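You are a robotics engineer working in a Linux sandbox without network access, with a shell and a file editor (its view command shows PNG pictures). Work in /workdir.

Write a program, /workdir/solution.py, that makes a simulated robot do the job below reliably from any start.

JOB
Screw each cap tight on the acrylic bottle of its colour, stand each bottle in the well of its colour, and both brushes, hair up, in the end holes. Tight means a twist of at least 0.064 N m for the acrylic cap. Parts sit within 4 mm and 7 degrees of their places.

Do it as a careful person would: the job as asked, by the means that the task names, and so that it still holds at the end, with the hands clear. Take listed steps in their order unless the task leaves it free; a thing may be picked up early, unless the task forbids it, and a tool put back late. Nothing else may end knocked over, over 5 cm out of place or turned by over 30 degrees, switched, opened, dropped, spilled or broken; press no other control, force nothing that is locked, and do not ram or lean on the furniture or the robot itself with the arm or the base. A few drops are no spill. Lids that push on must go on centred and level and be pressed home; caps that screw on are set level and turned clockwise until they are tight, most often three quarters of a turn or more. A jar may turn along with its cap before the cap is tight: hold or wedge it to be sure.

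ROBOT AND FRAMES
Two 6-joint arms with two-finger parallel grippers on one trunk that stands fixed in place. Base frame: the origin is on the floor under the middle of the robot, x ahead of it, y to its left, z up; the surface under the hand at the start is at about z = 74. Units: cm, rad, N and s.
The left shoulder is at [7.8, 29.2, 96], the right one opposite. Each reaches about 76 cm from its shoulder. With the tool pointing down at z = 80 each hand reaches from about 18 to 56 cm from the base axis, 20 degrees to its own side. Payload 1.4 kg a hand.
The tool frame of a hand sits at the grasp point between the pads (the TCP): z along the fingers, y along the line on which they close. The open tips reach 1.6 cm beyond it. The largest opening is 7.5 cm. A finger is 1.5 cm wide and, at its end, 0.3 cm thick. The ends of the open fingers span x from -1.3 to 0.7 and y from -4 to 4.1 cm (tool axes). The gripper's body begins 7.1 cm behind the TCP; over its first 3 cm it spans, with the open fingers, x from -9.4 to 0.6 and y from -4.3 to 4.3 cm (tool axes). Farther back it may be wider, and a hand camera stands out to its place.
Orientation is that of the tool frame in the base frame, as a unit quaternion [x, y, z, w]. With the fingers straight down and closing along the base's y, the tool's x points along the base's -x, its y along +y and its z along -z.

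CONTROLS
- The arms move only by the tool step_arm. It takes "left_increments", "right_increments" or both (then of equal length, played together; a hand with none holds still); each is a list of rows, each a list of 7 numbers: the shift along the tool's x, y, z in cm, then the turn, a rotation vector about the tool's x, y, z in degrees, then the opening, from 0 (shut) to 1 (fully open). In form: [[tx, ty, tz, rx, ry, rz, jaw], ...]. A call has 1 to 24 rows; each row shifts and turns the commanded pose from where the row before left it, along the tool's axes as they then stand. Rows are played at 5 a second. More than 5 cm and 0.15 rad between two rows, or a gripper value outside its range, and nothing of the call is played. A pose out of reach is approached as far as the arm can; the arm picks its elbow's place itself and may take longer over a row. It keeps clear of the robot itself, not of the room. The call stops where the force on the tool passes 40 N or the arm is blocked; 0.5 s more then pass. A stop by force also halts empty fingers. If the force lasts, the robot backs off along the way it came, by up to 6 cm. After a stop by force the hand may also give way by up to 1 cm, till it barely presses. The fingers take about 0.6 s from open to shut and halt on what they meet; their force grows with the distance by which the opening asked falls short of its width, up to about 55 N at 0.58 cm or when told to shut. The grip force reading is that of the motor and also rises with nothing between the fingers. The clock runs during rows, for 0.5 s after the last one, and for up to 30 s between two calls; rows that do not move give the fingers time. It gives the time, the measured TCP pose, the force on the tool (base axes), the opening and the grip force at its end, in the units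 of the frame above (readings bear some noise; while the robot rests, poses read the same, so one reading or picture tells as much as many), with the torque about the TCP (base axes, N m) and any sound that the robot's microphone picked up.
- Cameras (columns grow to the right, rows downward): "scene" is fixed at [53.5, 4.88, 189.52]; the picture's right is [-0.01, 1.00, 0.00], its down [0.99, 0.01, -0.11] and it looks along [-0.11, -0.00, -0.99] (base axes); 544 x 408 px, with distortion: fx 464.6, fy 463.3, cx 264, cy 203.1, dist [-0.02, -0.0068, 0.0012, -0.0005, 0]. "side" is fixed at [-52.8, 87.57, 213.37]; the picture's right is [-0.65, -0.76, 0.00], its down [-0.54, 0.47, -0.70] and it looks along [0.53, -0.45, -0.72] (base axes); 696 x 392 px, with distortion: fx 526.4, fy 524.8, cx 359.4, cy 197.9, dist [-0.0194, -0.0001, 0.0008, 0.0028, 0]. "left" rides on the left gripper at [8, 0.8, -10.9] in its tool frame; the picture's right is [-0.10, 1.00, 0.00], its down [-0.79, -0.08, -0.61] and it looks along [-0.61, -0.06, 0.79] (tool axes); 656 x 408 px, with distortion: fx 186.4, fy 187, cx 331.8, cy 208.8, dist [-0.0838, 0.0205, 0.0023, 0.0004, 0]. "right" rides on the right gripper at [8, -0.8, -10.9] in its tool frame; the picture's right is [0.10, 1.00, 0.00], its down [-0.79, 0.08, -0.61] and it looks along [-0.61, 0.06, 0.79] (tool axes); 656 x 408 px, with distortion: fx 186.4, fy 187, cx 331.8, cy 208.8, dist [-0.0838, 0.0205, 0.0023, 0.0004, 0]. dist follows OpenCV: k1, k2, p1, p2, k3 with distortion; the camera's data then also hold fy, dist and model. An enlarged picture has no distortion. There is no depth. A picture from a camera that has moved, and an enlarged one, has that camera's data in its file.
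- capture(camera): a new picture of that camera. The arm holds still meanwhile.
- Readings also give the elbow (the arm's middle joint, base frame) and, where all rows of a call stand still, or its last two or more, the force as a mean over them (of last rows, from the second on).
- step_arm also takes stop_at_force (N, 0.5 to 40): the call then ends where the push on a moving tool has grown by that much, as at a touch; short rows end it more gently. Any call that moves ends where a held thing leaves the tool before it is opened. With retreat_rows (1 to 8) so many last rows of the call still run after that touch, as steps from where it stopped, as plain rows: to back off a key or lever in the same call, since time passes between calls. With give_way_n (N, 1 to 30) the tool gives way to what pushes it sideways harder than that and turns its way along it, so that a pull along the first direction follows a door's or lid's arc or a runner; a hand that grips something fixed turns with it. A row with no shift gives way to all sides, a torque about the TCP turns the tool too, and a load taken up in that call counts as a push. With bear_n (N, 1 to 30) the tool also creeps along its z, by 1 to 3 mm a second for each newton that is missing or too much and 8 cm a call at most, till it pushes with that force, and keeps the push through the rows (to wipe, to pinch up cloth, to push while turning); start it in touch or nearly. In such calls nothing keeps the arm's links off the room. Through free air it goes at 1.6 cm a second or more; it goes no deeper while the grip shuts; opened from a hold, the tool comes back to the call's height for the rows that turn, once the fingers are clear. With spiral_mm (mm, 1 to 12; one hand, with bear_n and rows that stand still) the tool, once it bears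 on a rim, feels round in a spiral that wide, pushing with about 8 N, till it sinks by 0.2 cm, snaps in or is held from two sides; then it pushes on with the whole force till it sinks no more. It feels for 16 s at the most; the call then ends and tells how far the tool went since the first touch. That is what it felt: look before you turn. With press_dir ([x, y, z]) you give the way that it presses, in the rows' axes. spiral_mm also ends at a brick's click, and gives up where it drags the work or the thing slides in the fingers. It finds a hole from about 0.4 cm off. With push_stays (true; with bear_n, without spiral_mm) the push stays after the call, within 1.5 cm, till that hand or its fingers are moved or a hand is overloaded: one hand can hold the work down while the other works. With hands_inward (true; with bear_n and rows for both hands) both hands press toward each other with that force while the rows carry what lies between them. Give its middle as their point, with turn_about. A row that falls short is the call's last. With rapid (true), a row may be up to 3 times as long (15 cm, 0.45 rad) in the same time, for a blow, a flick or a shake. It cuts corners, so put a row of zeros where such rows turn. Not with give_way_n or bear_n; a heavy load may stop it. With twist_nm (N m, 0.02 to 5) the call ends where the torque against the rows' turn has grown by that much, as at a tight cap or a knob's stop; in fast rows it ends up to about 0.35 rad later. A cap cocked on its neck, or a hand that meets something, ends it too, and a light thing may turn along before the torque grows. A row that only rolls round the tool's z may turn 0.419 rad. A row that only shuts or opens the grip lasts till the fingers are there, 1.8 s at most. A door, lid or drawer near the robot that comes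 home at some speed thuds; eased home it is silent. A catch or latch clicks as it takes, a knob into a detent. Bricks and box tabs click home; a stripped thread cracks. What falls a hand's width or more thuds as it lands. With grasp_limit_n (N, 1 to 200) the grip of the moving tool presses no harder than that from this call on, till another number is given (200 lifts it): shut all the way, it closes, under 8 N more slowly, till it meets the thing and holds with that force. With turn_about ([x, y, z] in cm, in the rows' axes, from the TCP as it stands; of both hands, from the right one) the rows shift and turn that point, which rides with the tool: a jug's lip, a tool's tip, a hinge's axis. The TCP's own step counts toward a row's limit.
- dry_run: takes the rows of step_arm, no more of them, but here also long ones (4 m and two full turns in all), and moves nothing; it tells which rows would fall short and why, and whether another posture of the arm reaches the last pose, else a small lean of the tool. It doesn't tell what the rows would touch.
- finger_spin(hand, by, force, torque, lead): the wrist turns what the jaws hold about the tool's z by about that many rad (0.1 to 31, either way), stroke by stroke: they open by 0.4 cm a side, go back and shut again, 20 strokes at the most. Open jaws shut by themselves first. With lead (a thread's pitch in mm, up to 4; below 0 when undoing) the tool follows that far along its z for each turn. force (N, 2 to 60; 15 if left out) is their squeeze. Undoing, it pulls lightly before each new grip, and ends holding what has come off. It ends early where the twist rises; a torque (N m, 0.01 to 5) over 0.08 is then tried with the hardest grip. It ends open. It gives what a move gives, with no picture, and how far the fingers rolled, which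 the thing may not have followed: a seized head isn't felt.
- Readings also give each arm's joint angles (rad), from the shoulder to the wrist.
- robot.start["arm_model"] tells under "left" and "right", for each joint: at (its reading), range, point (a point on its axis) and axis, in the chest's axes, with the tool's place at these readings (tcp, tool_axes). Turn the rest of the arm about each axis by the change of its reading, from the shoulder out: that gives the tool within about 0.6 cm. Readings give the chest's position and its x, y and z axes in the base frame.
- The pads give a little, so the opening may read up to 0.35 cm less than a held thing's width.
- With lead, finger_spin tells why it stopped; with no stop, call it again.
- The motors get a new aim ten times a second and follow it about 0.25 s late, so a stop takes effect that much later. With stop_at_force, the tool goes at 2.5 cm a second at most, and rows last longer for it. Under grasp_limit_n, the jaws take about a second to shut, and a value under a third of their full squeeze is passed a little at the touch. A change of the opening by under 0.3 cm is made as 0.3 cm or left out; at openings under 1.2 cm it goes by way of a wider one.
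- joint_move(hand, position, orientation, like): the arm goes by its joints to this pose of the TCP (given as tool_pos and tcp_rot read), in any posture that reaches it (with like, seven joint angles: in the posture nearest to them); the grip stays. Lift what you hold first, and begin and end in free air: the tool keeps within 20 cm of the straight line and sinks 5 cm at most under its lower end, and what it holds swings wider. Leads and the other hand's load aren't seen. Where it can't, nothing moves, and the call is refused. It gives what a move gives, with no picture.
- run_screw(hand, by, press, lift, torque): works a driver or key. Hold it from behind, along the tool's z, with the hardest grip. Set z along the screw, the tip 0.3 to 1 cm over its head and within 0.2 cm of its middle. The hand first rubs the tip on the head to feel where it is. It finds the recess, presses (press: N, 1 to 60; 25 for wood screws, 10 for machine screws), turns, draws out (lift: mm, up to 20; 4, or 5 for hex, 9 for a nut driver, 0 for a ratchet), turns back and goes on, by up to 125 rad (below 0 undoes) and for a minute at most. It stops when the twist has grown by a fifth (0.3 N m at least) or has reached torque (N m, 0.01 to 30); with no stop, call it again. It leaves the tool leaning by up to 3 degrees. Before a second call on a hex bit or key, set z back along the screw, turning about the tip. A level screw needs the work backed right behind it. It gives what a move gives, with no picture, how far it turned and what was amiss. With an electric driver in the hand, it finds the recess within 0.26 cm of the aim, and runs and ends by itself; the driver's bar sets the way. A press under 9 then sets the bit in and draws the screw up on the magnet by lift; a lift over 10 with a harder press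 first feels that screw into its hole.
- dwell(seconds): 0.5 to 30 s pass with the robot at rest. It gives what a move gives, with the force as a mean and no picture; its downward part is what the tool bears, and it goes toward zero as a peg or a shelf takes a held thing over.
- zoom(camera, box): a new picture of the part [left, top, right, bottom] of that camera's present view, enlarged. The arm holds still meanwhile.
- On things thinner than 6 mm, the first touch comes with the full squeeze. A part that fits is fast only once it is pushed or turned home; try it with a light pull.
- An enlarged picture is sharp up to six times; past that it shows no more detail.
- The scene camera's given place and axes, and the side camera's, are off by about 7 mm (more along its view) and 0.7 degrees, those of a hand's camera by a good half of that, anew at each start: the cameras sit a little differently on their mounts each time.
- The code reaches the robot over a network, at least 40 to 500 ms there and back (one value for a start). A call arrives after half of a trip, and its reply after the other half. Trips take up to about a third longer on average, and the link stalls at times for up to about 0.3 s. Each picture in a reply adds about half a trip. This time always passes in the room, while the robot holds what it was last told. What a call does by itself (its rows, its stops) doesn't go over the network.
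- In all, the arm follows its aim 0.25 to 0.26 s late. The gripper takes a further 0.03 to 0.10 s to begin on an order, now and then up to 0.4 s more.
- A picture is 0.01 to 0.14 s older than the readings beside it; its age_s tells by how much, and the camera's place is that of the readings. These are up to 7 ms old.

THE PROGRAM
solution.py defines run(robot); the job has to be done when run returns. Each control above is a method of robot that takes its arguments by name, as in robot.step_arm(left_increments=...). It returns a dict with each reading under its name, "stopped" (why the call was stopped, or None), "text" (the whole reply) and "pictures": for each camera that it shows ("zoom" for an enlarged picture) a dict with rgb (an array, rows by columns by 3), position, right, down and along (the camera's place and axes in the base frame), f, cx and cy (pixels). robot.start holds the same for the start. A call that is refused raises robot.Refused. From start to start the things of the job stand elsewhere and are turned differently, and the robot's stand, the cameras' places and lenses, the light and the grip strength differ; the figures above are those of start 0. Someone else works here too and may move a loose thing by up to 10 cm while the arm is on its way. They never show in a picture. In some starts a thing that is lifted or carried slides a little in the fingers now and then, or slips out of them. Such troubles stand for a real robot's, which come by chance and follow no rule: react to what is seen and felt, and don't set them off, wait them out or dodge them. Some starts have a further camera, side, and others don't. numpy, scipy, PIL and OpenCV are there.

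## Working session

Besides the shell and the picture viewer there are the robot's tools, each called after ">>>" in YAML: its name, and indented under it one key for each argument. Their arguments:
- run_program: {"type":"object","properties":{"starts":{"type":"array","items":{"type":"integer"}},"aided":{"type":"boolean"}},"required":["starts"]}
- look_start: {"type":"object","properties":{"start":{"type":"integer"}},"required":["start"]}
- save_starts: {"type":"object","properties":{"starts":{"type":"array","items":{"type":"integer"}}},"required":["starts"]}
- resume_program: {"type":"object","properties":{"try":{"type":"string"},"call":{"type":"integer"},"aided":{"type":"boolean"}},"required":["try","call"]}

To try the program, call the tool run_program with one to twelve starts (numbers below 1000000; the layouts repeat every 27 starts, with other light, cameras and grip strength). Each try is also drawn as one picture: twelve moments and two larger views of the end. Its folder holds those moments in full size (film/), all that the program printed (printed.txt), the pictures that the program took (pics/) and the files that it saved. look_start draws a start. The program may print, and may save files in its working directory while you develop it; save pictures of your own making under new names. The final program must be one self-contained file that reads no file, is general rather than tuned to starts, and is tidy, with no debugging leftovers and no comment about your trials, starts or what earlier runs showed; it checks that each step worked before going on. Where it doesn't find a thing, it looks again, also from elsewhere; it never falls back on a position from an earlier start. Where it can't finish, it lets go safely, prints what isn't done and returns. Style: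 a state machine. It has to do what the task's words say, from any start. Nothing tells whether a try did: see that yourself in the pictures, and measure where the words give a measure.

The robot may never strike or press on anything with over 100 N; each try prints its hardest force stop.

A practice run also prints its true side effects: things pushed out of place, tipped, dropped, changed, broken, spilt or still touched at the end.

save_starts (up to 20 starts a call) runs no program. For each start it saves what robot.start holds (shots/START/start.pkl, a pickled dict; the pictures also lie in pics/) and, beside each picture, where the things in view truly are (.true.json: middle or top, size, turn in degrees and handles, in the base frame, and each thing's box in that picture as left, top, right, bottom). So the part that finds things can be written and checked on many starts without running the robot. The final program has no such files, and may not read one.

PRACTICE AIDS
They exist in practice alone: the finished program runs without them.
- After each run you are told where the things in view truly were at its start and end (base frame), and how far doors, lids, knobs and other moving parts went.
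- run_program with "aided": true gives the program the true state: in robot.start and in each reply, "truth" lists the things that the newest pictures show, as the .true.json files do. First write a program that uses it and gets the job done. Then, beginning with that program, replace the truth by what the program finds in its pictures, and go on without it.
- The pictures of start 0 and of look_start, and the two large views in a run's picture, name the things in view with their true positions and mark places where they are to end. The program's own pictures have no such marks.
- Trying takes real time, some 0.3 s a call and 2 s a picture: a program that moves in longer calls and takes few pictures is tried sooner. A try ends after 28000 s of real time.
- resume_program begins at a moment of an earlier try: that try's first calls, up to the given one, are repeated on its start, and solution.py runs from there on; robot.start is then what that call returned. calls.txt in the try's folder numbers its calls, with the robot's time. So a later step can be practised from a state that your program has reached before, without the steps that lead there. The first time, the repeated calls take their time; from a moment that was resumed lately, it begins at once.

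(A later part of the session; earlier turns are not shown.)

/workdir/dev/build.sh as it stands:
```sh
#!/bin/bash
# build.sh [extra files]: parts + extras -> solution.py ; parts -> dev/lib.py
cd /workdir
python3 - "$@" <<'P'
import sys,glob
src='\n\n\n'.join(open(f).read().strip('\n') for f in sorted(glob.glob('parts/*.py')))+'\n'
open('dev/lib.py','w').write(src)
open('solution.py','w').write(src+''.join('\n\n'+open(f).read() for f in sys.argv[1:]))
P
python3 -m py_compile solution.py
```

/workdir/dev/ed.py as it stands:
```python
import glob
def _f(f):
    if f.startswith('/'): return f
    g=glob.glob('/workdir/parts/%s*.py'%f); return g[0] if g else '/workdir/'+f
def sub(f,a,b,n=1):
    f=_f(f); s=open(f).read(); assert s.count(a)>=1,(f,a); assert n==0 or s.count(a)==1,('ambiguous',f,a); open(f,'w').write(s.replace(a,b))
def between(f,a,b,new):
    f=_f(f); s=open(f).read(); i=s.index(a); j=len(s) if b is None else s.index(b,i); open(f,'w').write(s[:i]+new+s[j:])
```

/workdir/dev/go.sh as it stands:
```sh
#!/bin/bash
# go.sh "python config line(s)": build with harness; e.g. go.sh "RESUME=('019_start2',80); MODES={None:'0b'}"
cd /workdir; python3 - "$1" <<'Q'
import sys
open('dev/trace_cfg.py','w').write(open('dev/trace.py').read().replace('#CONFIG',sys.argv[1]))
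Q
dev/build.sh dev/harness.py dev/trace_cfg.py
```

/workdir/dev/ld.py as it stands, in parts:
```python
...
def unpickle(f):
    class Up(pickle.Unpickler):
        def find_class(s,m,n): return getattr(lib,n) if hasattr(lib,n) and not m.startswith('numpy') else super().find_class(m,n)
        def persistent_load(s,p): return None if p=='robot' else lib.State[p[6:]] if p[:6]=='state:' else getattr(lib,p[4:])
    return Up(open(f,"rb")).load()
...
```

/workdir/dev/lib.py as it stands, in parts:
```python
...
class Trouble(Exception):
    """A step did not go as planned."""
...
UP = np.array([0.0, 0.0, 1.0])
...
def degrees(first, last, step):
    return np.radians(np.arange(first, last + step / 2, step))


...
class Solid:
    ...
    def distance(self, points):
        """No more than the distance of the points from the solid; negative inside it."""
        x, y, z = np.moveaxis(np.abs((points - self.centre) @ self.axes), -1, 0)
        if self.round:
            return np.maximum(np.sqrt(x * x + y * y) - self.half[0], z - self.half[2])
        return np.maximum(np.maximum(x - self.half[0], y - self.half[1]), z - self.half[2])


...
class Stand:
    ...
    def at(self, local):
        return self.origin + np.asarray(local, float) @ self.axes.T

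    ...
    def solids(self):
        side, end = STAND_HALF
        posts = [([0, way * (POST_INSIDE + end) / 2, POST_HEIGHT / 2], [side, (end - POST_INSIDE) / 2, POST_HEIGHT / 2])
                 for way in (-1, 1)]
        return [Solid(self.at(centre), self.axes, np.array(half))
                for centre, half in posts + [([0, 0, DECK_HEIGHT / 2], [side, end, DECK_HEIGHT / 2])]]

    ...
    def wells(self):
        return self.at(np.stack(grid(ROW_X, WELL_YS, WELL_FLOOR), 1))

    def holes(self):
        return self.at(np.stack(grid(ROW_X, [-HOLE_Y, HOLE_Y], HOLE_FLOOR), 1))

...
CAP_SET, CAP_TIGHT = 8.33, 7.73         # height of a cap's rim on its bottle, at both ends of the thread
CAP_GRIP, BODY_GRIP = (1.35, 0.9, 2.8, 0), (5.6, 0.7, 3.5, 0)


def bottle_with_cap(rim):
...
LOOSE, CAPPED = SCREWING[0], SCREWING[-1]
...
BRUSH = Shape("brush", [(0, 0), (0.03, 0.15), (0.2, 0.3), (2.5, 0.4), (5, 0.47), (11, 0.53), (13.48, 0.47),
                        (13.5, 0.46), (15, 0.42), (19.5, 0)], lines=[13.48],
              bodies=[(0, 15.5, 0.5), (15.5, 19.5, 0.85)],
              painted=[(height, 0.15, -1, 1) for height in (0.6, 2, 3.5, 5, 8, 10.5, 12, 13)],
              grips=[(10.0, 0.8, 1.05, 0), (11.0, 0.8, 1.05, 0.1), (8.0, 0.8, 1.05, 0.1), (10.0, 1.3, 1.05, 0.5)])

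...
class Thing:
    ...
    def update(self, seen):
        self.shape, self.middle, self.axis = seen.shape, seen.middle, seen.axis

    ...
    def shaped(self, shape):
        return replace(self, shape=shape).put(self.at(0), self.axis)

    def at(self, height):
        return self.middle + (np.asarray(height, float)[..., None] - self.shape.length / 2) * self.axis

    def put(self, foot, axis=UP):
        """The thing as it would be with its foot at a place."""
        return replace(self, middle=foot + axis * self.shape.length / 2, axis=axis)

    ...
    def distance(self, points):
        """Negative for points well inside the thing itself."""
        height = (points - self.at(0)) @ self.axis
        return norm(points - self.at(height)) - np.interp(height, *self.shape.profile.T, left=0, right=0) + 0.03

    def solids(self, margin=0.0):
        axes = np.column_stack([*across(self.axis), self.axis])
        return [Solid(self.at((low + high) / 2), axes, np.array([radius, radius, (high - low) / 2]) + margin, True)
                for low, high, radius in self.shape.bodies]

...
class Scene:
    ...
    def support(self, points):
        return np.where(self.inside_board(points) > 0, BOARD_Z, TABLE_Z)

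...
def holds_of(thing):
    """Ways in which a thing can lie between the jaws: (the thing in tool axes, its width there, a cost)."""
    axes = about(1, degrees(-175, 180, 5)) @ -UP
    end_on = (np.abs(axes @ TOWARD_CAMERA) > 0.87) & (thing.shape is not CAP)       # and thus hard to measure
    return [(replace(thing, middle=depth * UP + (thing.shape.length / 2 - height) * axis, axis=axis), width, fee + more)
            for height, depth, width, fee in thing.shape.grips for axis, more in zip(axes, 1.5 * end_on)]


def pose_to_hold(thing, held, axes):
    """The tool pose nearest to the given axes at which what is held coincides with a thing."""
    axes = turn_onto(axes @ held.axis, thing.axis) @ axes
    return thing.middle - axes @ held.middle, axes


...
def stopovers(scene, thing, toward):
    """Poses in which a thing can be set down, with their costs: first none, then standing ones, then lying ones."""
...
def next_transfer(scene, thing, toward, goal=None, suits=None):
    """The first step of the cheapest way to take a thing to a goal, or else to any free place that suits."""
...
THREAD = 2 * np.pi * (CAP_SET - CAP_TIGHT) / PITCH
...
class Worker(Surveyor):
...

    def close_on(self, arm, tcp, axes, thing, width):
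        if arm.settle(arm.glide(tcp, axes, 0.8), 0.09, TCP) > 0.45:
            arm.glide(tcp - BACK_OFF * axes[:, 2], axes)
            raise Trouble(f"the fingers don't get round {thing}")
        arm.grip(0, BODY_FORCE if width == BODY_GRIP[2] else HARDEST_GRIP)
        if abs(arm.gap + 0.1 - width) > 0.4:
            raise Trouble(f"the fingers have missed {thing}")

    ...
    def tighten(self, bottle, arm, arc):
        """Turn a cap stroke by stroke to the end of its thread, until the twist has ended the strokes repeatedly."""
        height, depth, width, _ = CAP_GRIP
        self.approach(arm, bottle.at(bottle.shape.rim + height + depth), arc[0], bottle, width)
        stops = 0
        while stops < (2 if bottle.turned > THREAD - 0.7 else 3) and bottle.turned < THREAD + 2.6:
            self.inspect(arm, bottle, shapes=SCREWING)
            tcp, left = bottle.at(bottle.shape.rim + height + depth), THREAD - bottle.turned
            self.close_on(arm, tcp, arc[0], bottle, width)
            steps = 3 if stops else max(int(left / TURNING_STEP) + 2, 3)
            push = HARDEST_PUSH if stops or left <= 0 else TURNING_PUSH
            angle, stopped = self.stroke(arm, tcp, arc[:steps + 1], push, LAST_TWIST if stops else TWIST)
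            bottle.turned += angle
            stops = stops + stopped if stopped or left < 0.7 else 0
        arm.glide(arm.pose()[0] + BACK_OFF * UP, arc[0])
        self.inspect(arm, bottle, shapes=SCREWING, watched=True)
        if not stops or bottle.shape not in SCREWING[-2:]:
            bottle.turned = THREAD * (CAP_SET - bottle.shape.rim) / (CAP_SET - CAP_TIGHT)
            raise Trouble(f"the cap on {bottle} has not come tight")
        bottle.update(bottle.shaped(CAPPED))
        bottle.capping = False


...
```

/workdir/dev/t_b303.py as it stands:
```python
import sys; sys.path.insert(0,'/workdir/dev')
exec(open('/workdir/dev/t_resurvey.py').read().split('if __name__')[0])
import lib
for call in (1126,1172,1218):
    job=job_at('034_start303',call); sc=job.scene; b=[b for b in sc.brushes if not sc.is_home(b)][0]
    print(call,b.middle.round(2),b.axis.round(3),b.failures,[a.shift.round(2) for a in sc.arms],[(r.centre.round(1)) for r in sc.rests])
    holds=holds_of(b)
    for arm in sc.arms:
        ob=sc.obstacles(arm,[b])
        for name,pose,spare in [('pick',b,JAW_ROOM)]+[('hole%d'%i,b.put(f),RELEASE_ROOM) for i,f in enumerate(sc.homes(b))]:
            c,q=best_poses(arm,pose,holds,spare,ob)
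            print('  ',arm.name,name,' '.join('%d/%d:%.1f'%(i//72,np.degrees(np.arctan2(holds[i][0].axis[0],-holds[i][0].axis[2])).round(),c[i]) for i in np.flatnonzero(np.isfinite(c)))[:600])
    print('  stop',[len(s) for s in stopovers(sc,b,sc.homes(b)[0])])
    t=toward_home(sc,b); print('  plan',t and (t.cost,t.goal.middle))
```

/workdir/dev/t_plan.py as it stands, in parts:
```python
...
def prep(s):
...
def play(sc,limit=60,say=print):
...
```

```bash
cd /workdir; grep -h -o "PICK call.*a brush.*" runs/03*/log.txt runs/029*/log.txt | sed 's/PICK call [0-9]* t [0-9]* cpu [0-9]* //' | awk '{print $5}' | sort -n | awk '{a[NR]=$1} END{print NR, a[1], a[int(NR/2)], a[int(NR*.9)], a[int(NR*.95)], a[NR]}'; grep "PICK call.*a brush" runs/0[23]*/log.txt | grep -v "76\.[0-9 ]*\] ->" | cut -c1-190;  echo; grep "PICK call.*a brush" runs/0[23]*/log.txt | grep LYING | cut -c1-190; echo;  grep "PICK call.*a brush" runs/03*/log.txt | awk '$12>9' | cut -c1-190; cat dev/t_plan.py dev/plan_all.sh
```

```text
91 5.10 6.00 8.78 9.27 20.75
runs/029_start33/log.txt:PICK call 1159 t 2272 cpu 206 a brush left cost 5.42 lean 21 held -65 from [26.4   7.98 75.99] -> [38.73 -7.54 75.2 ] 


runs/030_start54/log.txt:PICK call 1239 t 2052 cpu 202 a brush right cost 9.45 lean 18 held 70 from [36.49  2.58 76.22] -> [ 55.89 -33.82  75.2 ] 
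runs/030_start59/log.txt:PICK call 1031 t 1735 cpu 129 a brush left cost 9.58 lean 18 held -80 from [37.22 -8.39 76.33] -> [49.25  6.83 75.2 ] 
runs/030_start60/log.txt:PICK call 1346 t 2431 cpu 244 a brush left cost 10.29 lean 21 held -75 from [21.12  8.84 76.22] -> [38.12 23.83 75.2 ] 
runs/031_start65/log.txt:PICK call 1036 t 1938 cpu 133 a brush right cost 9.19 lean 24 held -65 from [45.59 -1.35 76.21] -> [ 57.8  -16.92  75.2 ] 
runs/034_start303/log.txt:PICK call 1218 t 2017 cpu 150 a brush left cost 20.75 lean 21 held -75 from [20.96  9.26 76.24] -> [38.18 24.11 75.2 ] 
runs/034_start308/log.txt:PICK call 998 t 2056 cpu 94 a brush right cost 9.27 lean 25 held -65 from [46.98 -3.8  76.28] -> [ 59.16 -19.39  75.2 ] 
import sys,time; sys.path.insert(0,'/workdir/dev')
from ld import *
def prep(s):
    sc=true_scene(s)
    for c in sc.caps:
        if c.tilt()>0.05:
            l=(c.middle-sc.board.centre)@sc.board.axes
            out=sc.board.axes@([np.sign(l[0]),0,0] if BOARD_HALF[0]-abs(l[0])<BOARD_HALF[1]-abs(l[1]) else [0,np.sign(l[1]),0])
            t=c.tilt(); c.axis=np.cos(t)*UP+np.sin(t)*out
    sc.lay_rests()
    for a in sc.arms: a.q=PARKED; a.parked=True
    return sc
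def desc(t):
    tcp,ax=t.arm.pose(t.pick)
    return '%s%s %s cost %.2f lean %.0f th %.0f from %s -> %s %s%s'%(t.thing.shape.name,t.thing.paint,t.arm.name[0],t.cost,np.degrees(np.arccos(-ax[2,2])),-np.degrees(np.arctan2(t.held.axis[0],-t.held.axis[2])),t.thing.middle,t.goal.at(0),'LYING' if t.goal.tilt()>1 else '','ONTO' if t.onto else '')
_mr=lib.make_room
def mr(*a):
    r=_mr(*a); print('     make room',r is not None,[str(t) for t in a[2]]); return r
lib.make_room=mr
def dry(t,sc):
    """the routes that the transfer needs"""
    a=t.arm; w=object.__new__(Worker); w.scene=sc
    def go(q):
        if route(sc,a,q) is None: raise Trouble('no route')
        a.q=q
    tcp,axes=a.pose(t.pick); q=a.joints(tcp-BACK_OFF*axes[:,2],axes)
    way=rise(a,q,CEILING)
    if way is None: raise Trouble('no way down')
    go(way[-1]); a.opening=a.gap=t.width+JAW_ROOM; go(q); a.q=t.pick; a.opening=0; a.gap=t.width; a.load=t.held
    with sc.hiding([t.thing]):
        goal,q=handiest(sc,a,[(t.goal,0)]); tcp,axes=a.pose(q); above=a.joints(tcp+w.hover(goal)*UP,axes)
        way=rise(a,above,CEILING)
        if way is None: raise Trouble('no way down 2')
        go(way[-1]); go(above)
    a.load=None; a.opening=a.gap=t.width+RELEASE_ROOM; a.q=a.joints(tcp-BACK_OFF*axes[:,2],axes)
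    commit(t); go(PARKED)
def commit(t):
    if t.onto: t.onto.update(t.onto.shaped(LOOSE)); t.onto.capping=True; t.thing.middle=None
    else: t.thing.update(t.goal)
def play(sc,limit=60,say=print):
    job=object.__new__(Job); job.scene=sc; n=0
    for it in range(limit):
        st=job.choose()
        if st is State.TIGHTEN:
            b=job.subject; b.update(b.shaped(CAPPED)); b.capping=False
        elif st is State.PICK:
            t=job.transfer; say('    ',desc(t)); n+=1
            try: dry(t,sc)
            except Trouble as e:
                say('     TROUBLE',e); t.thing.failures+=1; a=t.arm; a.load=None; a.q=PARKED; a.opening=a.gap=5
        else: break
    return n,job.undone()
if __name__=='__main__':
  for s in map(int,sys.argv[1:]):
    t0=time.time(); sc=prep(s); print('== start',s,sc.stand.origin,np.degrees(sc.stand.yaw))
    n,u=play(sc)
    for l in u: print('NONE',l)
    print('   time %.1f n %d'%(time.time()-t0,n),flush=True)
cd /workdir; dev/build.sh; (python3 dev/t_plan.py $(seq 0 13) > /tmp/plan1.txt & python3 dev/t_plan.py $(seq 14 26) > /tmp/plan2.txt; wait); cat /tmp/plan1.txt /tmp/plan2.txt > /tmp/plan.txt; grep -c cost /tmp/plan.txt; awk '/==/{s=$3} /NONE|make room|LYING|TROUBLE/{print s,$0} /time/{t=t" "$2"/"$4} END{print t}' /tmp/plan.txt | uniq
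```

```bash
cd /workdir; for f in runs/0[23]*/log.txt; do awk -v f=$f '/^PICK call/{p=$0} /!!!.*held thing left/{print f, substr(p,1,130)}' $f; done | sed 's/runs.//; s/.log.txt//; s/ t [0-9]* cpu [0-9]*//' | cut -c1-170
```

```text
020_start5 PICK call 79 the bottle of well 1 left cost 1.64 lean 15 held -15 from [56.56 17.89 79.  ] -> [40.45 21.13 74.6 ] 
020_start5 PICK call 284 the bottle of well 1 right cost 3.21 lean 35 held -35 from [39.17 21.34 79.53] -> [ 48.58 -17.65  75.2 
020_start9 PICK call 274 the bottle of well 4 left cost 12.25 lean 20 held 20 from [24.11 25.55 79.  ] -> [34.78 30.93 74.6 ] 
026_start18 PICK call 1069 the bottle of well 2 right cost 4.72 lean 25 held -25 from [33.81 15.61 79.53] -> [ 52.12 -12.29  75
026_start18 PICK call 1262 the bottle of well 5 right cost 6.41 lean 25 held -25 from [ 37.56 -22.49  79.55] -> [38.06 11.07 74
029_start30 PICK call 744 the bottle of well 5 left cost 2.87 lean 50 held -50 from [64.01  0.73 79.03] -> [ 40.1  -18.09  74.6 
029_start30 PICK call 1006 the bottle of well 1 right cost 3.10 lean 20 held -20 from [ 39.95 -10.15  79.71] -> [54.   -6.77 75
029_start37 PICK call 820 the bottle of well 3 right cost 3.53 lean 0 held 0 from [ 44.03 -23.07  79.47] -> [30.68 -8.44 74.6 ] 
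029_start53 PICK call 90 the bottle of well 1 right cost 1.83 lean 30 held -30 from [ 61.77 -11.49  78.98] -> [ 33.89 -34.69  74.
030_start60 PICK call 1197 the bottle of well 5 left cost 1.47 lean 1 held 0 from [26.1  26.43 79.54] -> [38.12 19.33 75.2 ] 
030_start60 PICK call 1243 the bottle of well 5 left cost 1.62 lean 6 held -5 from [27.89 26.39 79.48] -> [38.12 19.33 75.2 ] 
030_start78 PICK call 935 the bottle of well 4 left cost 1.60 lean 0 held 0 from [27.52 32.15 79.45] -> [42.83  2.64 75.2 ] 
030_start80 PICK call 929 the bottle of well 5 right cost 3.10 lean 20 held -20 from [ 45.19 -28.29  79.52] -> [56.3  -6.94 75.
031_start50 PICK call 192 the bottle of well 2 right cost 1.55 lean 20 held -20 from [48.26 -3.21 78.98] -> [ 31.72 -38.15  74.6 
033_start201 PICK call 736 the bottle of well 5 right cost 2.52 lean 45 held -45 from [ 66.27 -15.03  79.  ] -> [ 48.75 -27.97  7
034_start297 PICK call 1045 the bottle of well 4 left cost 1.54 lean 0 held 0 from [35.31 20.15 79.51] -> [49.28  7.66 75.2 ] 
034_start315 PICK call 1115 the bottle of well 5 left cost 4.86 lean 25 held -25 from [36.72 10.01 79.62] -> [51.07  3.23 75.2 ]
034_start318 PICK call 900 the bottle of well 5 right cost 3.09 lean 16 held -15 from [ 45.31 -28.15  79.45] -> [27.41 14.47 74.6
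```

```bash
cd /workdir; cat > dev/t_dropped_brush.py <<'EOF'
import sys; sys.path.insert(0,'/workdir/dev')
from t_plan import *
rng=np.random.default_rng(int(sys.argv[1])); res=[]
for k in range(int(sys.argv[2])):
    s=int(rng.integers(27)); sc=prep(s)
    for b in sc.bottles: b.update(b.shaped(CAPPED).put(sc.stand.wells()[b.paint]))
    b,o=sc.brushes[::rng.choice([1,-1])]; h=int(rng.integers(2))
    if rng.random()<0.5: o.update(o.put(sc.stand.holes()[1-h]))
    start=b.middle.copy(); b.middle=None
    while True:
        p=start+rng.uniform(0,1.1)*(sc.stand.holes()[h]-start)+rng.normal(size=3)*4; az=rng.uniform(0,2*np.pi)
        p[2]=sc.support(p)+BRUSH.radius; t=replace(b,middle=p,axis=np.array([np.cos(az),np.sin(az),0]))
        if min(x.distance(t.at(np.arange(0,19.5,.5))).min() for x in sc.solids())>0.5: break
    b.update(t); log=[]; t0=time.time()
    n,u=play(sc,say=lambda *a: log.append(' '.join(map(str,a))))
    print(s,p.round(1),round(np.degrees(az)),'FAIL' if u else 'ok',n,'%.0fs'%(time.time()-t0),' '.join(l.split('from')[0].replace('brushNone','').strip() for l in log)[:150],flush=True)
EOF
(python3 dev/t_dropped_brush.py 1 14 > /tmp/db1.txt & python3 dev/t_dropped_brush.py 2 14 > /tmp/db2.txt; wait); cat /tmp/db1.txt /tmp/db2.txt
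```

```text
     make room False ['a brush']
12 [62.2 20.7 75.1] 147 FAIL 0 0s 
     make room False ['a brush']
25 [37.   9.6 75.1] 94 FAIL 0 0s 
     make room False ['a brush']
0 [ 38.1 -21.1  75.1] 100 FAIL 0 5s 
     make room False ['a brush']
7 [ 50.8 -19.5  75.1] 22 FAIL 1 1s l cost 6.02 lean 15 th 75
     make room False ['a brush']
12 [66.2 19.3 75.1] 93 FAIL 1 1s l cost 6.30 lean 21 th 75
     make room False ['a brush']
23 [27.5 -4.6 75.1] 182 FAIL 1 1s r cost 8.64 lean 20 th -70
     make room False ['a brush']
7 [48.4 15.9 75.1] 6 FAIL 1 1s l cost 6.02 lean 15 th 75
     make room False ['a brush']
7 [38.9 -8.  75.1] 242 FAIL 1 1s l cost 6.02 lean 15 th 75
     make room False ['a brush']
17 [40.5 -6.5 75.1] 94 FAIL 0 5s 
     make room False ['a brush']
25 [ 43.9 -18.7  75.1] 139 FAIL 0 4s 
     make room False ['a brush']
12 [43.9 -7.9 75.1] 41 FAIL 0 6s 
     make room False ['a brush']
23 [ 45.  -31.   75.1] 9 FAIL 0 0s 
     make room False ['a brush']
12 [ 62.7 -12.4  75.1] 60 FAIL 1 1s l cost 6.45 lean 21 th 75
     make room False ['a brush']
26 [ 35.5 -33.3  75.1] 230 FAIL 1 1s l cost 5.28 lean 25 th 65
     make room False ['a brush']
22 [32.7 -1.  75.1] 162 FAIL 1 14s l cost 9.00 lean 15 th 75
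     make room False ['a brush']
8 [44.2  3.6 75.1] 265 FAIL 1 4s l cost 5.17 lean 25 th 65
     make room False ['a brush']
11 [50.3 -1.2 75.1] 102 FAIL 0 0s 
     make room False ['a brush']
3 [36.   5.5 75.1] 350 FAIL 1 12s l cost 9.20 lean 10 th 80
     make room False ['a brush']
1 [29.9  5.4 75.1] 347 FAIL 1 13s l cost 7.86 lean 10 th 80
     make room False ['a brush']
18 [45.6  3.9 75.1] 264 FAIL 0 5s 
     make room False ['a brush']
14 [42.4  2.3 75.1] 315 FAIL 0 5s 
     make room False ['a brush']
7 [ 40.1 -16.2  75.1] 134 FAIL 1 6s l cost 6.02 lean 15 th 75
     make room False ['a brush']
0 [37.  -8.6 75.1] 318 FAIL 1 6s l cost 5.87 lean 20 th 70
     make room False ['a brush']
13 [45.   0.8 75.1] 280 FAIL 1 1s l cost 6.29 lean 21 th 75
     make room False ['a brush']
8 [40.6 -0.5 75.1] 40 FAIL 0 6s 
     make room False ['a brush']
15 [51.3 10.9 75.1] 277 FAIL 1 2s l cost 8.99 lean 18 th 80
     make room False ['a brush']
0 [40.8  9.  75.1] 283 FAIL 1 2s l cost 5.87 lean 20 th 70
     make room False ['a brush']
1 [43.4 20.1 75.1] 197 FAIL 1 1s l cost 5.87 lean 20 th 70
```

```bash
cd /workdir; cat > /tmp/e4.py <<'EOF'
import sys; sys.path.insert(0,'/workdir/dev')
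from ed import *
sub('50','''              grips=[(10.0, 0.8, 1.05, 0), (11.0, 0.8, 1.05, 0.1), (8.0, 0.8, 1.05, 0.1), (10.0, 1.3, 1.05, 0.5)])''',
'''              grips=[(10.0, 0.8, 1.05, 0), (11.0, 0.8, 1.05, 0.1), (8.0, 0.8, 1.05, 0.1), (10.0, TIP_DEPTH, 1.05, 0.6)])''')
sub('50','''CAP_GRIP, BODY_GRIP = (1.35, 0.9, 2.8, 0), (5.6, 0.7, 3.5, 0)
''','''CAP_GRIP, BODY_GRIP = (1.35, 0.9, 2.8, 0), (5.6, 0.7, 3.5, 0)
TIP_DEPTH = 1.33                        # of a grip with the very tips, which can take a brush off the board
''')
between('70','    return [(replace(thing, middle=depth * UP','\n\n\ndef pose_to_hold','''    holds = []
    for height, depth, width, fee in thing.shape.grips:
        depths = depth + 0.53 * np.abs(axes[:, 2:]) * (depth == TIP_DEPTH)      # a slanted tip leads with its corner
        middles = depths * UP + (thing.shape.length / 2 - height) * axes
        holds += [(replace(thing, middle=middle, axis=axis), width, fee + 1.5 * hidden)
                  for middle, axis, hidden in zip(middles, axes, end_on)]
    return holds''')
sub('95','XXX','XXX') if 0 else None
sub('90','while stops < (2 if bottle.turned > THREAD - 0.7 else 3) and bottle.turned < THREAD + 2.6:','while stops < 3 and bottle.turned < THREAD + 2.6:')
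EOF
python3 /tmp/e4.py; dev/build.sh; sed -i 's/^_mr=lib.make_room/_mr=lib.make_room/' dev/t_plan.py; (python3 dev/t_dropped_brush.py 1 14 > /tmp/db1.txt & python3 dev/t_dropped_brush.py 2 14 > /tmp/db2.txt; wait); cat /tmp/db1.txt /tmp/db2.txt; python3 dev/t_b303.py | grep plan
```

```text
     make room False ['a brush']
12 [62.2 20.7 75.1] 147 FAIL 0 0s 
     make room False ['a brush']
25 [37.   9.6 75.1] 94 FAIL 0 0s 
0 [ 38.1 -21.1  75.1] 100 ok 1 5s r cost 13.05 lean 35 th 55
     make room False ['a brush']
7 [ 50.8 -19.5  75.1] 22 FAIL 1 1s l cost 6.02 lean 15 th 75
     make room False ['a brush']
12 [66.2 19.3 75.1] 93 FAIL 1 1s l cost 6.30 lean 21 th 75
     make room False ['a brush']
23 [27.5 -4.6 75.1] 182 FAIL 1 1s r cost 8.64 lean 20 th -70
     make room False ['a brush']
7 [48.4 15.9 75.1] 6 FAIL 1 1s l cost 6.02 lean 15 th 75
7 [38.9 -8.  75.1] 242 ok 2 6s l cost 6.02 lean 15 th 75 r cost 21.29 lean 20 th -70
17 [40.5 -6.5 75.1] 94 ok 1 5s r cost 14.89 lean 15 th 75
25 [ 43.9 -18.7  75.1] 139 ok 2 10s r cost 21.14 lean 0 th -90 r cost 12.88 lean 35 th 55
12 [43.9 -7.9 75.1] 41 ok 1 6s r cost 20.13 lean 5 th 85
     make room False ['a brush']
23 [ 45.  -31.   75.1] 9 FAIL 0 0s 
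     make room False ['a brush']
12 [ 62.7 -12.4  75.1] 60 FAIL 1 1s l cost 6.45 lean 21 th 75
26 [ 35.5 -33.3  75.1] 230 ok 2 5s l cost 5.28 lean 25 th 65 r cost 13.50 lean 35 th 55
22 [32.7 -1.  75.1] 162 FAIL 7 62s r cost 14.31 lean 20 th 70 TROUBLE no route r cost 16.64 lean 15 th 75 TROUBLE no route r cost 16.79 lean 15 th 75 TROUBLE no route r cost 22.06 lean 
8 [44.2  3.6 75.1] 265 ok 2 4s l cost 5.17 lean 25 th 65 l cost 18.93 lean 5 th 85
11 [50.3 -1.2 75.1] 102 ok 2 10s l cost 24.31 lean 20 th -70 l cost 13.20 lean 35 th 55
3 [36.   5.5 75.1] 350 FAIL 7 55s l cost 15.59 lean 15 th 75 TROUBLE no route l cost 15.87 lean 15 th 75 TROUBLE no route l cost 17.92 lean 10 th 80 TROUBLE no route l cost 17.60 lean 
1 [29.9  5.4 75.1] 347 FAIL 7 59s l cost 13.69 lean 20 th 70 TROUBLE no route l cost 13.87 lean 20 th 70 TROUBLE no route l cost 14.02 lean 20 th 70 TROUBLE no route l cost 18.18 lean 
18 [45.6  3.9 75.1] 264 ok 2 13s l cost 21.24 lean 0 th 90 l cost 12.98 lean 35 th 55
14 [42.4  2.3 75.1] 315 ok 2 14s l cost 21.59 lean 10 th 100 l cost 12.98 lean 35 th 55
7 [ 40.1 -16.2  75.1] 134 ok 2 7s l cost 6.02 lean 15 th 75 r cost 13.83 lean 25 th 65
0 [37.  -8.6 75.1] 318 ok 3 22s l cost 21.05 lean 10 th 100 l cost 12.84 lean 25 th 65 l cost 5.87 lean 20 th 70
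13 [45.   0.8 75.1] 280 ok 3 10s l cost 6.29 lean 21 th 75 l cost 21.74 lean 10 th 100 l cost 12.84 lean 35 th 55
8 [40.6 -0.5 75.1] 40 ok 2 11s r cost 20.90 lean 0 th 90 r cost 12.84 lean 35 th 55
15 [51.3 10.9 75.1] 277 ok 3 27s l cost 27.15 lean 35 th -125 l cost 13.21 lean 35 th 55 l cost 9.08 lean 18 th 80
0 [40.8  9.  75.1] 283 ok 3 23s l cost 22.12 lean 20 th 110 l cost 12.84 lean 25 th 65 l cost 5.87 lean 20 th 70
1 [43.4 20.1 75.1] 197 ok 2 13s l cost 50.85 lean 45 th -45 l cost 5.97 lean 15 th 75
  plan (np.float64(20.12330663847993), array([25.81, -9.05, 75.13]))
  plan (np.float64(20.34683323952015), array([34.28, 32.86, 75.13]))
  plan (np.float64(20.17993128140796), array([25.81, -9.05, 75.13]))
```

```bash
cd /workdir; python3 - <<'EOF'
import sys; sys.path.insert(0,'/workdir/dev')
from t_rec import *
S=unpickle('/workdir/runs/034_start303/sends.pkl')
for s in S:
    if 1052<=s['n']<=1060 or 1100<=s['n']<=1104: print(s['n'],s['t'],s['where'][:2],s['gap'],s['force'])
import glob
for f in sorted(glob.glob('/workdir/runs/03[0-4]*/sends.pkl')):
    S=unpickle(f); out=[]
    for a,b in zip(S,S[1:]):
        if b['where'][:2]==['grip','close_on']:
            nxt=S[[id(x) for x in S].index(id(b))+1]
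            if abs(nxt['gap']-b['gap'])>0.12 and nxt['where'][0]!='grip' or not(0.85<b['gap']<1.1 or 2.5<b['gap']<2.8 or 3.2<b['gap']<3.55): out.append((b['n'],round(b['t']-a['t'],1),b['gap'],nxt['gap'],nxt['where'][:3]))
    if out: print(f.split('/')[3],out)
EOF
```

```text
1052 1761.5 ['grip', 'approach'] 2.63 [-4.3  7.  -0.4]
1053 1763.5 ['follow', 'travel'] 2.63 [-0.4  0.8  3.5]
1055 1765.5 ['follow', 'glide'] 2.63 [-0.6 -1.5  3. ]
1056 1766.7 ['settle', 'close_on'] 2.63 [-2.1  5.1  3.3]
1057 1767.9 ['grip', 'close_on'] 2.13 [-4.1  6.   2.2]
1059 1769.8 ['grip', 'let_go'] 3.02 [-1.1 -0.2  0.4]
1060 1771.6 ['follow', 'glide'] 3.02 [ 2.7 -2.6 -4.5]
1100 1827.1 ['follow', 'travel'] 2.63 [0.3 0.3 2.1]
1102 1829.2 ['follow', 'glide'] 2.63 [-0.9 -0.2  2. ]
1103 1830.6 ['grip', 'close_on'] 0.97 [-1.1  3.2  4.1]
1104 1833.9 ['follow', 'travel'] 0.97 [-0.9 -0.8  2. ]
030_start60 [(1204, 1.3, 2.61, 0.0, ['follow', 'travel', 'move']), (1254, 1.3, 2.61, 0.0, ['follow', 'travel', 'move'])]
030_start78 [(219, 1.2, 2.81, 2.64, ['follow', 'travel', 'move']), (947, 1.8, 3.34, 0.0, ['follow', 'travel', 'move'])]
030_start80 [(938, 2.3, 3.42, 0.96, ['follow', 'travel', 'move'])]
031_start50 [(201, 1.8, 3.38, 1.39, ['follow', 'travel', 'move'])]
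033_start201 [(750, 2.0, 3.38, 1.94, ['follow', 'travel', 'move'])]
034_start297 [(1055, 2.5, 3.35, 0.0, ['follow', 'travel', 'move'])]
034_start303 [(1057, 1.2, 2.13, 3.02, ['grip', 'let_go', 'free_hands'])]
034_start315 [(1131, 2.0, 3.4, 0.89, ['follow', 'travel', 'move'])]
034_start318 [(910, 1.7, 3.38, 0.0, ['follow', 'travel', 'move'])]
```

```bash
cd /workdir; cat > /tmp/e5.py <<'EOF'
import sys; sys.path.insert(0,'/workdir/dev')
from ed import *
sub('50','''              grips=[(10.0, 0.8, 1.05, 0), (11.0, 0.8, 1.05, 0.1), (8.0, 0.8, 1.05, 0.1), (10.0, TIP_DEPTH, 1.05, 0.6)])''',
'''              grips=[(10.0, 0.8, 1.05, 0), (11.0, 0.8, 1.05, 0.1), (8.0, 0.8, 1.05, 0.1), (10.0, 1.2, 1.05, 0.4),
                     (10.0, TIP_DEPTH, 1.05, 0.8)])''')
EOF
python3 /tmp/e5.py; cat > /tmp/cfg.txt <<'EOF'
MODES={None:'b'}
_th=toward_home; _flag=set(); _rg=np.random.default_rng(5)
def toward_home(scene,thing):
    if thing.shape is BRUSH and thing.moves==0:
        opts=[x for s in stopovers(scene,thing,thing.middle) for x in s]
        for i in _rg.permutation(len(opts))[:12]:
            pose=opts[i][0]; t=next_transfer(scene,thing,pose.middle,pose)
            if t and t.goal is pose: return t
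    if thing.shape is BRUSH and thing.moves==1 and id(thing) not in _flag:
        _flag.add(id(thing)); thing.middle=None; raise Trouble('test: forget')
    return _th(scene,thing)
EOF
dev/go.sh "$(cat /tmp/cfg.txt)"; python3 dev/t_b303.py | grep plan
```

```text
  plan (np.float64(19.335730017505185), array([38.18, 24.11, 84.95]))
  plan (np.float64(25.689947903381533), array([34.28, 32.86, 75.13]))
  plan (np.float64(18.15678590544175), array([38.18, 24.11, 84.95]))
```

>>> run_program:
  starts: [330,326,332,336,350,339]
  aided: true

```text
start 330: the program ran to its end; ended at 510 s after 287 calls; force stops 0; side effects: none; picture: runs/035_start330/film.png
truly, at the start (base frame, cm): acrylic bottle middle [27.0, -5.4, 79.0], turned -63.0 degrees; acrylic bottle middle [31.7, 55.2, 75.7], turned 175.0 degrees; acrylic bottle middle [31.5, -12.6, 79.0], turned -87.0 degrees; acrylic bottle middle [32.6, 34.3, 79.0], turned 108.0 degrees; acrylic bottle middle [48.9, 15.6, 79.0], turned 77.0 degrees; shader brush middle [21.0, 8.3, 76.3], turned -1.0 degrees; shader brush middle [25.8, 8.3, 76.3], turned -1.0 degrees; acrylic cap middle [20.6, 40.0, 75.6], turned -118.0 degrees; acrylic cap middle [17.3, -7.5, 75.6], turned -109.0 degrees; acrylic cap middle [39.4, 39.6, 75.6], turned -145.0 degrees; acrylic cap middle [31.0, -17.3, 75.6], turned 104.0 degrees; acrylic cap middle [24.3, -21.1, 75.6], turned -56.0 degrees; paint stand middle [37.6, 8.0, 77.9], turned -90.0 degrees; painting board middle [33.0, 8.0, 75.1], turned -90.0 degrees; paint stand leaflet middle [67.9, 11.7, 87.3], turned -82.0 degrees
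truly, at the end (base frame, cm): acrylic bottle middle [27.0, -5.4, 79.0], turned -63.0 degrees; acrylic bottle middle [31.7, 55.2, 75.7], turned 175.0 degrees; acrylic bottle middle [31.5, -12.6, 79.0], turned -87.0 degrees; acrylic bottle middle [32.6, 34.3, 79.0], turned 108.0 degrees; acrylic bottle middle [48.9, 15.6, 79.0], turned 77.0 degrees; shader brush middle [38.2, 23.3, 84.9], turned -29.0 degrees; shader brush middle [38.0, -7.3, 84.9], turned -29.0 degrees; acrylic cap middle [20.6, 40.0, 75.6], turned -118.0 degrees; acrylic cap middle [17.3, -7.5, 75.6], turned -109.0 degrees; acrylic cap middle [39.4, 39.6, 75.6], turned -145.0 degrees; acrylic cap middle [31.0, -17.3, 75.6], turned 104.0 degrees; acrylic cap middle [24.3, -21.1, 75.6], turned -56.0 degrees
CHOOSE: test: forget
CHOOSE: test: forget
Not done: the cap on the bottle of well 1 is not tight.
Not done: the cap on the bottle of well 2 is not tight.
Not done: the cap on the bottle of well 3 is not tight.
Not done: the cap on the bottle of well 4 is not tight.
Not done: the cap on the bottle of well 5 is not tight.
Not done: the bottle of well 1 is not in its place.
Not done: the bottle of well 2 is not in its place.
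Not done: the bottle of well 3 is not in its place.
Not done: the bottle of well 4 is not in its place.
Not done: the bottle of well 5 is not in its place.
calls 287 t 509.6 cpu 61 MB 297

start 326: the program ran to its end; ended at 763 s after 387 calls; force stops 0; side effects: none; picture: runs/035_start326/film.png
truly, at the start (base frame, cm): acrylic bottle middle [57.5, -4.3, 79.0], turned 109.0 degrees; acrylic bottle middle [40.7, 41.3, 79.0], turned -31.0 degrees; acrylic bottle middle [30.7, -35.0, 79.0], turned -47.0 degrees; acrylic bottle middle [33.7, 27.5, 79.0], turned 140.0 degrees; acrylic bottle middle [50.5, 33.1, 79.0], turned 89.0 degrees; shader brush middle [31.0, 3.3, 76.3], turned -1.0 degrees; shader brush middle [35.8, 3.3, 76.3], turned -1.0 degrees; acrylic cap middle [32.1, -11.0, 75.6], turned -27.0 degrees; acrylic cap middle [39.5, -31.0, 75.6], turned 132.0 degrees; acrylic cap middle [56.4, 19.0, 75.6], turned -172.0 degrees; acrylic cap middle [32.8, -17.4, 75.6], turned 142.0 degrees; acrylic cap middle [41.4, -19.4, 75.6], turned 103.0 degrees; painting board middle [43.0, 3.0, 75.1], turned -90.0 degrees; paint stand middle [47.6, 3.0, 77.9], turned -90.0 degrees
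truly, at the end (base frame, cm): acrylic bottle middle [57.5, -4.3, 79.0], turned 109.0 degrees; acrylic bottle middle [40.7, 41.3, 79.0], turned -31.0 degrees; acrylic bottle middle [30.7, -35.0, 79.0], turned -47.0 degrees; acrylic bottle middle [33.7, 27.5, 79.0], turned 140.0 degrees; acrylic bottle middle [50.5, 33.1, 79.0], turned 89.0 degrees; shader brush middle [47.9, 18.4, 84.9], turned -3.0 degrees; shader brush middle [48.1, -12.3, 84.9], turned 4.0 degrees; acrylic cap middle [32.1, -11.0, 75.6], turned -27.0 degrees; acrylic cap middle [39.5, -31.0, 75.6], turned 132.0 degrees; acrylic cap middle [56.4, 19.0, 75.6], turned -172.0 degrees; acrylic cap middle [32.8, -17.4, 75.6], turned 142.0 degrees; acrylic cap middle [41.4, -19.4, 75.6], turned 103.0 degrees
CHOOSE: test: forget
PICK: the fingers have missed a brush
PICK: the fingers have missed a brush
CHOOSE: test: forget
Not done: the cap on the bottle of well 1 is not tight.
Not done: the cap on the bottle of well 2 is not tight.
Not done: the cap on the bottle of well 3 is not tight.
Not done: the cap on the bottle of well 4 is not tight.
Not done: the cap on the bottle of well 5 is not tight.
Not done: the bottle of well 1 is not in its place.
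Not done: the bottle of well 2 is not in its place.
Not done: the bottle of well 3 is not in its place.
Not done: the bottle of well 4 is not in its place.
Not done: the bottle of well 5 is not in its place.
calls 387 t 762.5 cpu 89 MB 302

start 332: the program ran to its end; ended at 566 s after 275 calls; force stops 0; side effects: none; picture: runs/035_start332/film.png
truly, at the start (base frame, cm): acrylic bottle middle [61.7, 3.9, 79.0], turned -51.0 degrees; acrylic bottle middle [61.5, 30.5, 79.0], turned -73.0 degrees; acrylic bottle middle [45.3, -16.2, 79.0], turned 71.0 degrees; acrylic bottle middle [53.8, 47.6, 79.0], turned 169.0 degrees; acrylic bottle middle [37.5, 33.8, 79.0], turned 2.0 degrees; shader brush middle [36.0, 8.3, 76.3], turned -1.0 degrees; shader brush middle [40.8, 8.3, 76.3], turned -1.0 degrees; acrylic cap middle [30.6, -1.9, 75.4], turned 4.0 degrees; acrylic cap middle [47.9, -32.6, 75.5], turned 33.0 degrees; acrylic cap middle [31.0, 12.3, 75.5], turned -162.0 degrees; acrylic cap middle [34.8, -15.1, 75.6], turned -101.0 degrees; acrylic cap middle [51.3, -24.9, 75.6], turned -66.0 degrees; painting board middle [48.0, 8.0, 75.1], turned -90.0 degrees; paint stand middle [52.6, 8.0, 77.9], turned -90.0 degrees
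truly, at the end (base frame, cm): acrylic bottle middle [61.7, 3.9, 79.0], turned -51.0 degrees; acrylic bottle middle [61.5, 30.5, 79.0], turned -73.0 degrees; acrylic bottle middle [45.3, -16.2, 79.0], turned 71.0 degrees; acrylic bottle middle [53.8, 47.6, 79.0], turned 169.0 degrees; acrylic bottle middle [37.5, 33.8, 79.0], turned 2.0 degrees; shader brush middle [52.8, 23.3, 84.9], turned 14.0 degrees; shader brush middle [53.0, -7.2, 84.9], turned -16.0 degrees; acrylic cap middle [30.6, -1.9, 75.4], turned 5.0 degrees; acrylic cap middle [47.9, -32.6, 75.5], turned 33.0 degrees; acrylic cap middle [31.0, 12.3, 75.5], turned -162.0 degrees; acrylic cap middle [34.8, -15.1, 75.6], turned -101.0 degrees; acrylic cap middle [51.3, -24.9, 75.6], turned -66.0 degrees
CHOOSE: test: forget
CHOOSE: test: forget
Not done: the cap on the bottle of well 1 is not tight.
Not done: the cap on the bottle of well 2 is not tight.
Not done: the cap on the bottle of well 3 is not tight.
Not done: the cap on the bottle of well 4 is not tight.
Not done: the cap on the bottle of well 5 is not tight.
Not done: the bottle of well 1 is not in its place.
Not done: the bottle of well 2 is not in its place.
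Not done: the bottle of well 3 is not in its place.
Not done: the bottle of well 4 is not in its place.
Not done: the bottle of well 5 is not in its place.
calls 275 t 566.0 cpu 52 MB 297

start 336: the program ran to its end; ended at 742 s after 495 calls; force stops 0; side effects: none; picture: runs/035_start336/film.png
truly, at the start (base frame, cm): acrylic bottle middle [67.4, -13.9, 79.0], turned 112.0 degrees; acrylic bottle middle [52.7, 24.2, 79.0], turned -155.0 degrees; acrylic bottle middle [43.4, -11.4, 79.0], turned -133.0 degrees; acrylic bottle middle [49.0, 42.3, 79.0], turned 23.0 degrees; acrylic bottle middle [67.8, 6.3, 79.0], turned -1.0 degrees; shader brush middle [41.0, 3.3, 76.3], turned -1.0 degrees; shader brush middle [45.8, 3.3, 76.3], turned -1.0 degrees; acrylic cap middle [37.7, 24.1, 75.6], turned 147.0 degrees; acrylic cap middle [56.0, -32.0, 75.6], turned -155.0 degrees; acrylic cap middle [44.7, 20.8, 75.6], turned -168.0 degrees; acrylic cap middle [43.8, -36.5, 75.6], turned 11.0 degrees; acrylic cap middle [50.6, -32.9, 75.6], turned 18.0 degrees; painting board middle [53.0, 3.0, 75.1], turned -90.0 degrees; paint stand middle [57.6, 3.0, 77.9], turned -90.0 degrees
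truly, at the end (base frame, cm): acrylic bottle middle [67.4, -13.9, 79.0], turned 112.0 degrees; acrylic bottle middle [52.7, 24.2, 79.0], turned -155.0 degrees; acrylic bottle middle [43.4, -11.4, 79.0], turned -133.0 degrees; acrylic bottle middle [49.0, 42.3, 79.0], turned 23.0 degrees; acrylic bottle middle [67.8, 6.3, 79.0], turned -1.0 degrees; shader brush middle [42.0, 37.1, 75.1], turned 177.0 degrees; shader brush middle [58.0, 18.3, 84.9], turned 0.0 degrees; acrylic cap middle [37.7, 24.1, 75.6], turned 147.0 degrees; acrylic cap middle [56.0, -32.0, 75.6], turned -155.0 degrees; acrylic cap middle [44.7, 20.8, 75.6], turned -169.0 degrees; acrylic cap middle [43.8, -36.5, 75.6], turned 10.0 degrees; acrylic cap middle [50.6, -32.9, 75.6], turned 18.0 degrees
CHOOSE: test: forget
CHOOSE: test: forget
PICK: a brush is not to be seen where it should be
PICK: a brush is not to be seen where it should be
PICK: a brush is not to be seen where it should be
PICK: a brush is not to be seen where it should be
PICK: a brush is not to be seen where it should be
PICK: a brush is not to be seen where it should be
Not done: the cap on the bottle of well 1 is not tight.
Not done: the cap on the bottle of well 2 is not tight.
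Not done: the cap on the bottle of well 3 is not tight.
Not done: the cap on the bottle of well 4 is not tight.
Not done: the cap on the bottle of well 5 is not tight.
Not done: the bottle of well 1 is not in its place.
Not done: the bottle of well 2 is not in its place.
Not done: the bottle of well 3 is not in its place.
Not done: the bottle of well 4 is not in its place.
Not done: the bottle of well 5 is not in its place.
Not done: a brush is not in its place.
calls 495 t 741.9 cpu 111 MB 295

start 350: the program ran to its end; ended at 586 s after 324 calls; force stops 0; side effects: none; picture: runs/035_start350/film.png
truly, at the start (base frame, cm): acrylic bottle middle [43.6, -27.5, 79.0], turned -93.0 degrees; acrylic bottle middle [50.3, 5.3, 79.0], turned 89.0 degrees; acrylic bottle middle [21.8, -33.0, 79.0], turned -98.0 degrees; acrylic bottle middle [52.2, 21.5, 79.0], turned 31.0 degrees; acrylic bottle middle [60.7, -11.0, 79.0], turned -40.0 degrees; shader brush middle [34.8, -1.9, 76.3], turned -46.0 degrees; shader brush middle [38.2, -5.3, 76.3], turned -46.0 degrees; acrylic cap middle [36.8, 6.1, 75.6], turned -114.0 degrees; acrylic cap middle [19.2, -15.3, 75.6], turned 154.0 degrees; acrylic cap middle [63.9, 9.6, 75.6], turned 166.0 degrees; acrylic cap middle [25.2, -24.6, 75.6], turned 113.0 degrees; acrylic cap middle [41.4, -34.1, 75.6], turned 92.0 degrees; paint stand middle [46.4, -13.9, 77.9], turned -135.0 degrees; painting board middle [43.1, -10.6, 75.1], turned -135.0 degrees; paint stand leaflet middle [67.1, -28.5, 87.3], turned -136.0 degrees
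truly, at the end (base frame, cm): acrylic bottle middle [43.6, -27.5, 79.0], turned -93.0 degrees; acrylic bottle middle [50.3, 5.3, 79.0], turned 89.0 degrees; acrylic bottle middle [21.8, -33.0, 79.0], turned -98.0 degrees; acrylic bottle middle [52.2, 21.5, 79.0], turned 31.0 degrees; acrylic bottle middle [60.7, -11.0, 79.0], turned -40.0 degrees; shader brush middle [57.4, -3.6, 84.9], turned 88.0 degrees; shader brush middle [35.8, -25.0, 84.9], turned 75.0 degrees; acrylic cap middle [36.8, 6.1, 75.6], turned -114.0 degrees; acrylic cap middle [19.2, -15.3, 75.6], turned 154.0 degrees; acrylic cap middle [63.9, 9.6, 75.6], turned 166.0 degrees; acrylic cap middle [25.2, -24.6, 75.6], turned 113.0 degrees; acrylic cap middle [41.4, -34.1, 75.6], turned 92.0 degrees
CHOOSE: test: forget
CHOOSE: test: forget
Not done: the cap on the bottle of well 1 is not tight.
Not done: the cap on the bottle of well 2 is not tight.
Not done: the cap on the bottle of well 3 is not tight.
Not done: the cap on the bottle of well 4 is not tight.
Not done: the cap on the bottle of well 5 is not tight.
Not done: the bottle of well 1 is not in its place.
Not done: the bottle of well 2 is not in its place.
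Not done: the bottle of well 3 is not in its place.
Not done: the bottle of well 4 is not in its place.
Not done: the bottle of well 5 is not in its place.
calls 324 t 585.6 cpu 54 MB 301

start 339: the program ran to its end; ended at 486 s after 275 calls; force stops 0; side effects: none; picture: runs/035_start339/film.png
truly, at the start (base frame, cm): acrylic bottle middle [42.6, -27.6, 79.0], turned 23.0 degrees; acrylic bottle middle [41.7, 31.4, 79.0], turned -60.0 degrees; acrylic bottle middle [47.6, -38.9, 79.0], turned 23.0 degrees; acrylic bottle middle [55.1, 10.1, 79.0], turned -30.0 degrees; acrylic bottle middle [48.6, 26.9, 79.0], turned -77.0 degrees; shader brush middle [31.0, -6.7, 76.3], turned -1.0 degrees; shader brush middle [35.8, -6.7, 76.3], turned -1.0 degrees; acrylic cap middle [32.4, 32.9, 75.6], turned -133.0 degrees; acrylic cap middle [25.8, -22.8, 75.5], turned -150.0 degrees; acrylic cap middle [54.9, 15.5, 75.6], turned -8.0 degrees; acrylic cap middle [27.4, -37.9, 75.6], turned -164.0 degrees; acrylic cap middle [31.5, -46.0, 75.6], turned -127.0 degrees; painting board middle [43.0, -7.0, 75.1], turned -90.0 degrees; paint stand middle [47.6, -7.0, 77.9], turned -90.0 degrees
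truly, at the end (base frame, cm): acrylic bottle middle [42.6, -27.6, 79.0], turned 23.0 degrees; acrylic bottle middle [41.7, 31.4, 79.0], turned -60.0 degrees; acrylic bottle middle [47.6, -38.9, 79.0], turned 23.0 degrees; acrylic bottle middle [55.1, 10.1, 79.0], turned -30.0 degrees; acrylic bottle middle [48.6, 26.9, 79.0], turned -77.0 degrees; shader brush middle [47.9, -22.5, 85.0], turned -16.0 degrees; shader brush middle [48.0, 8.3, 84.9], turned 59.0 degrees; acrylic cap middle [32.4, 32.9, 75.6], turned -133.0 degrees; acrylic cap middle [25.8, -22.8, 75.5], turned -150.0 degrees; acrylic cap middle [54.9, 15.5, 75.6], turned -8.0 degrees; acrylic cap middle [27.4, -37.9, 75.6], turned -164.0 degrees; acrylic cap middle [31.5, -46.0, 75.6], turned -127.0 degrees
CHOOSE: test: forget
CHOOSE: test: forget
Not done: the cap on the bottle of well 1 is not tight.
Not done: the cap on the bottle of well 2 is not tight.
Not done: the cap on the bottle of well 3 is not tight.
Not done: the cap on the bottle of well 4 is not tight.
Not done: the cap on the bottle of well 5 is not tight.
Not done: the bottle of well 1 is not in its place.
Not done: the bottle of well 2 is not in its place.
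Not done: the bottle of well 3 is not in its place.
Not done: the bottle of well 4 is not in its place.
Not done: the bottle of well 5 is not in its place.
calls 275 t 485.7 cpu 57 MB 297
```

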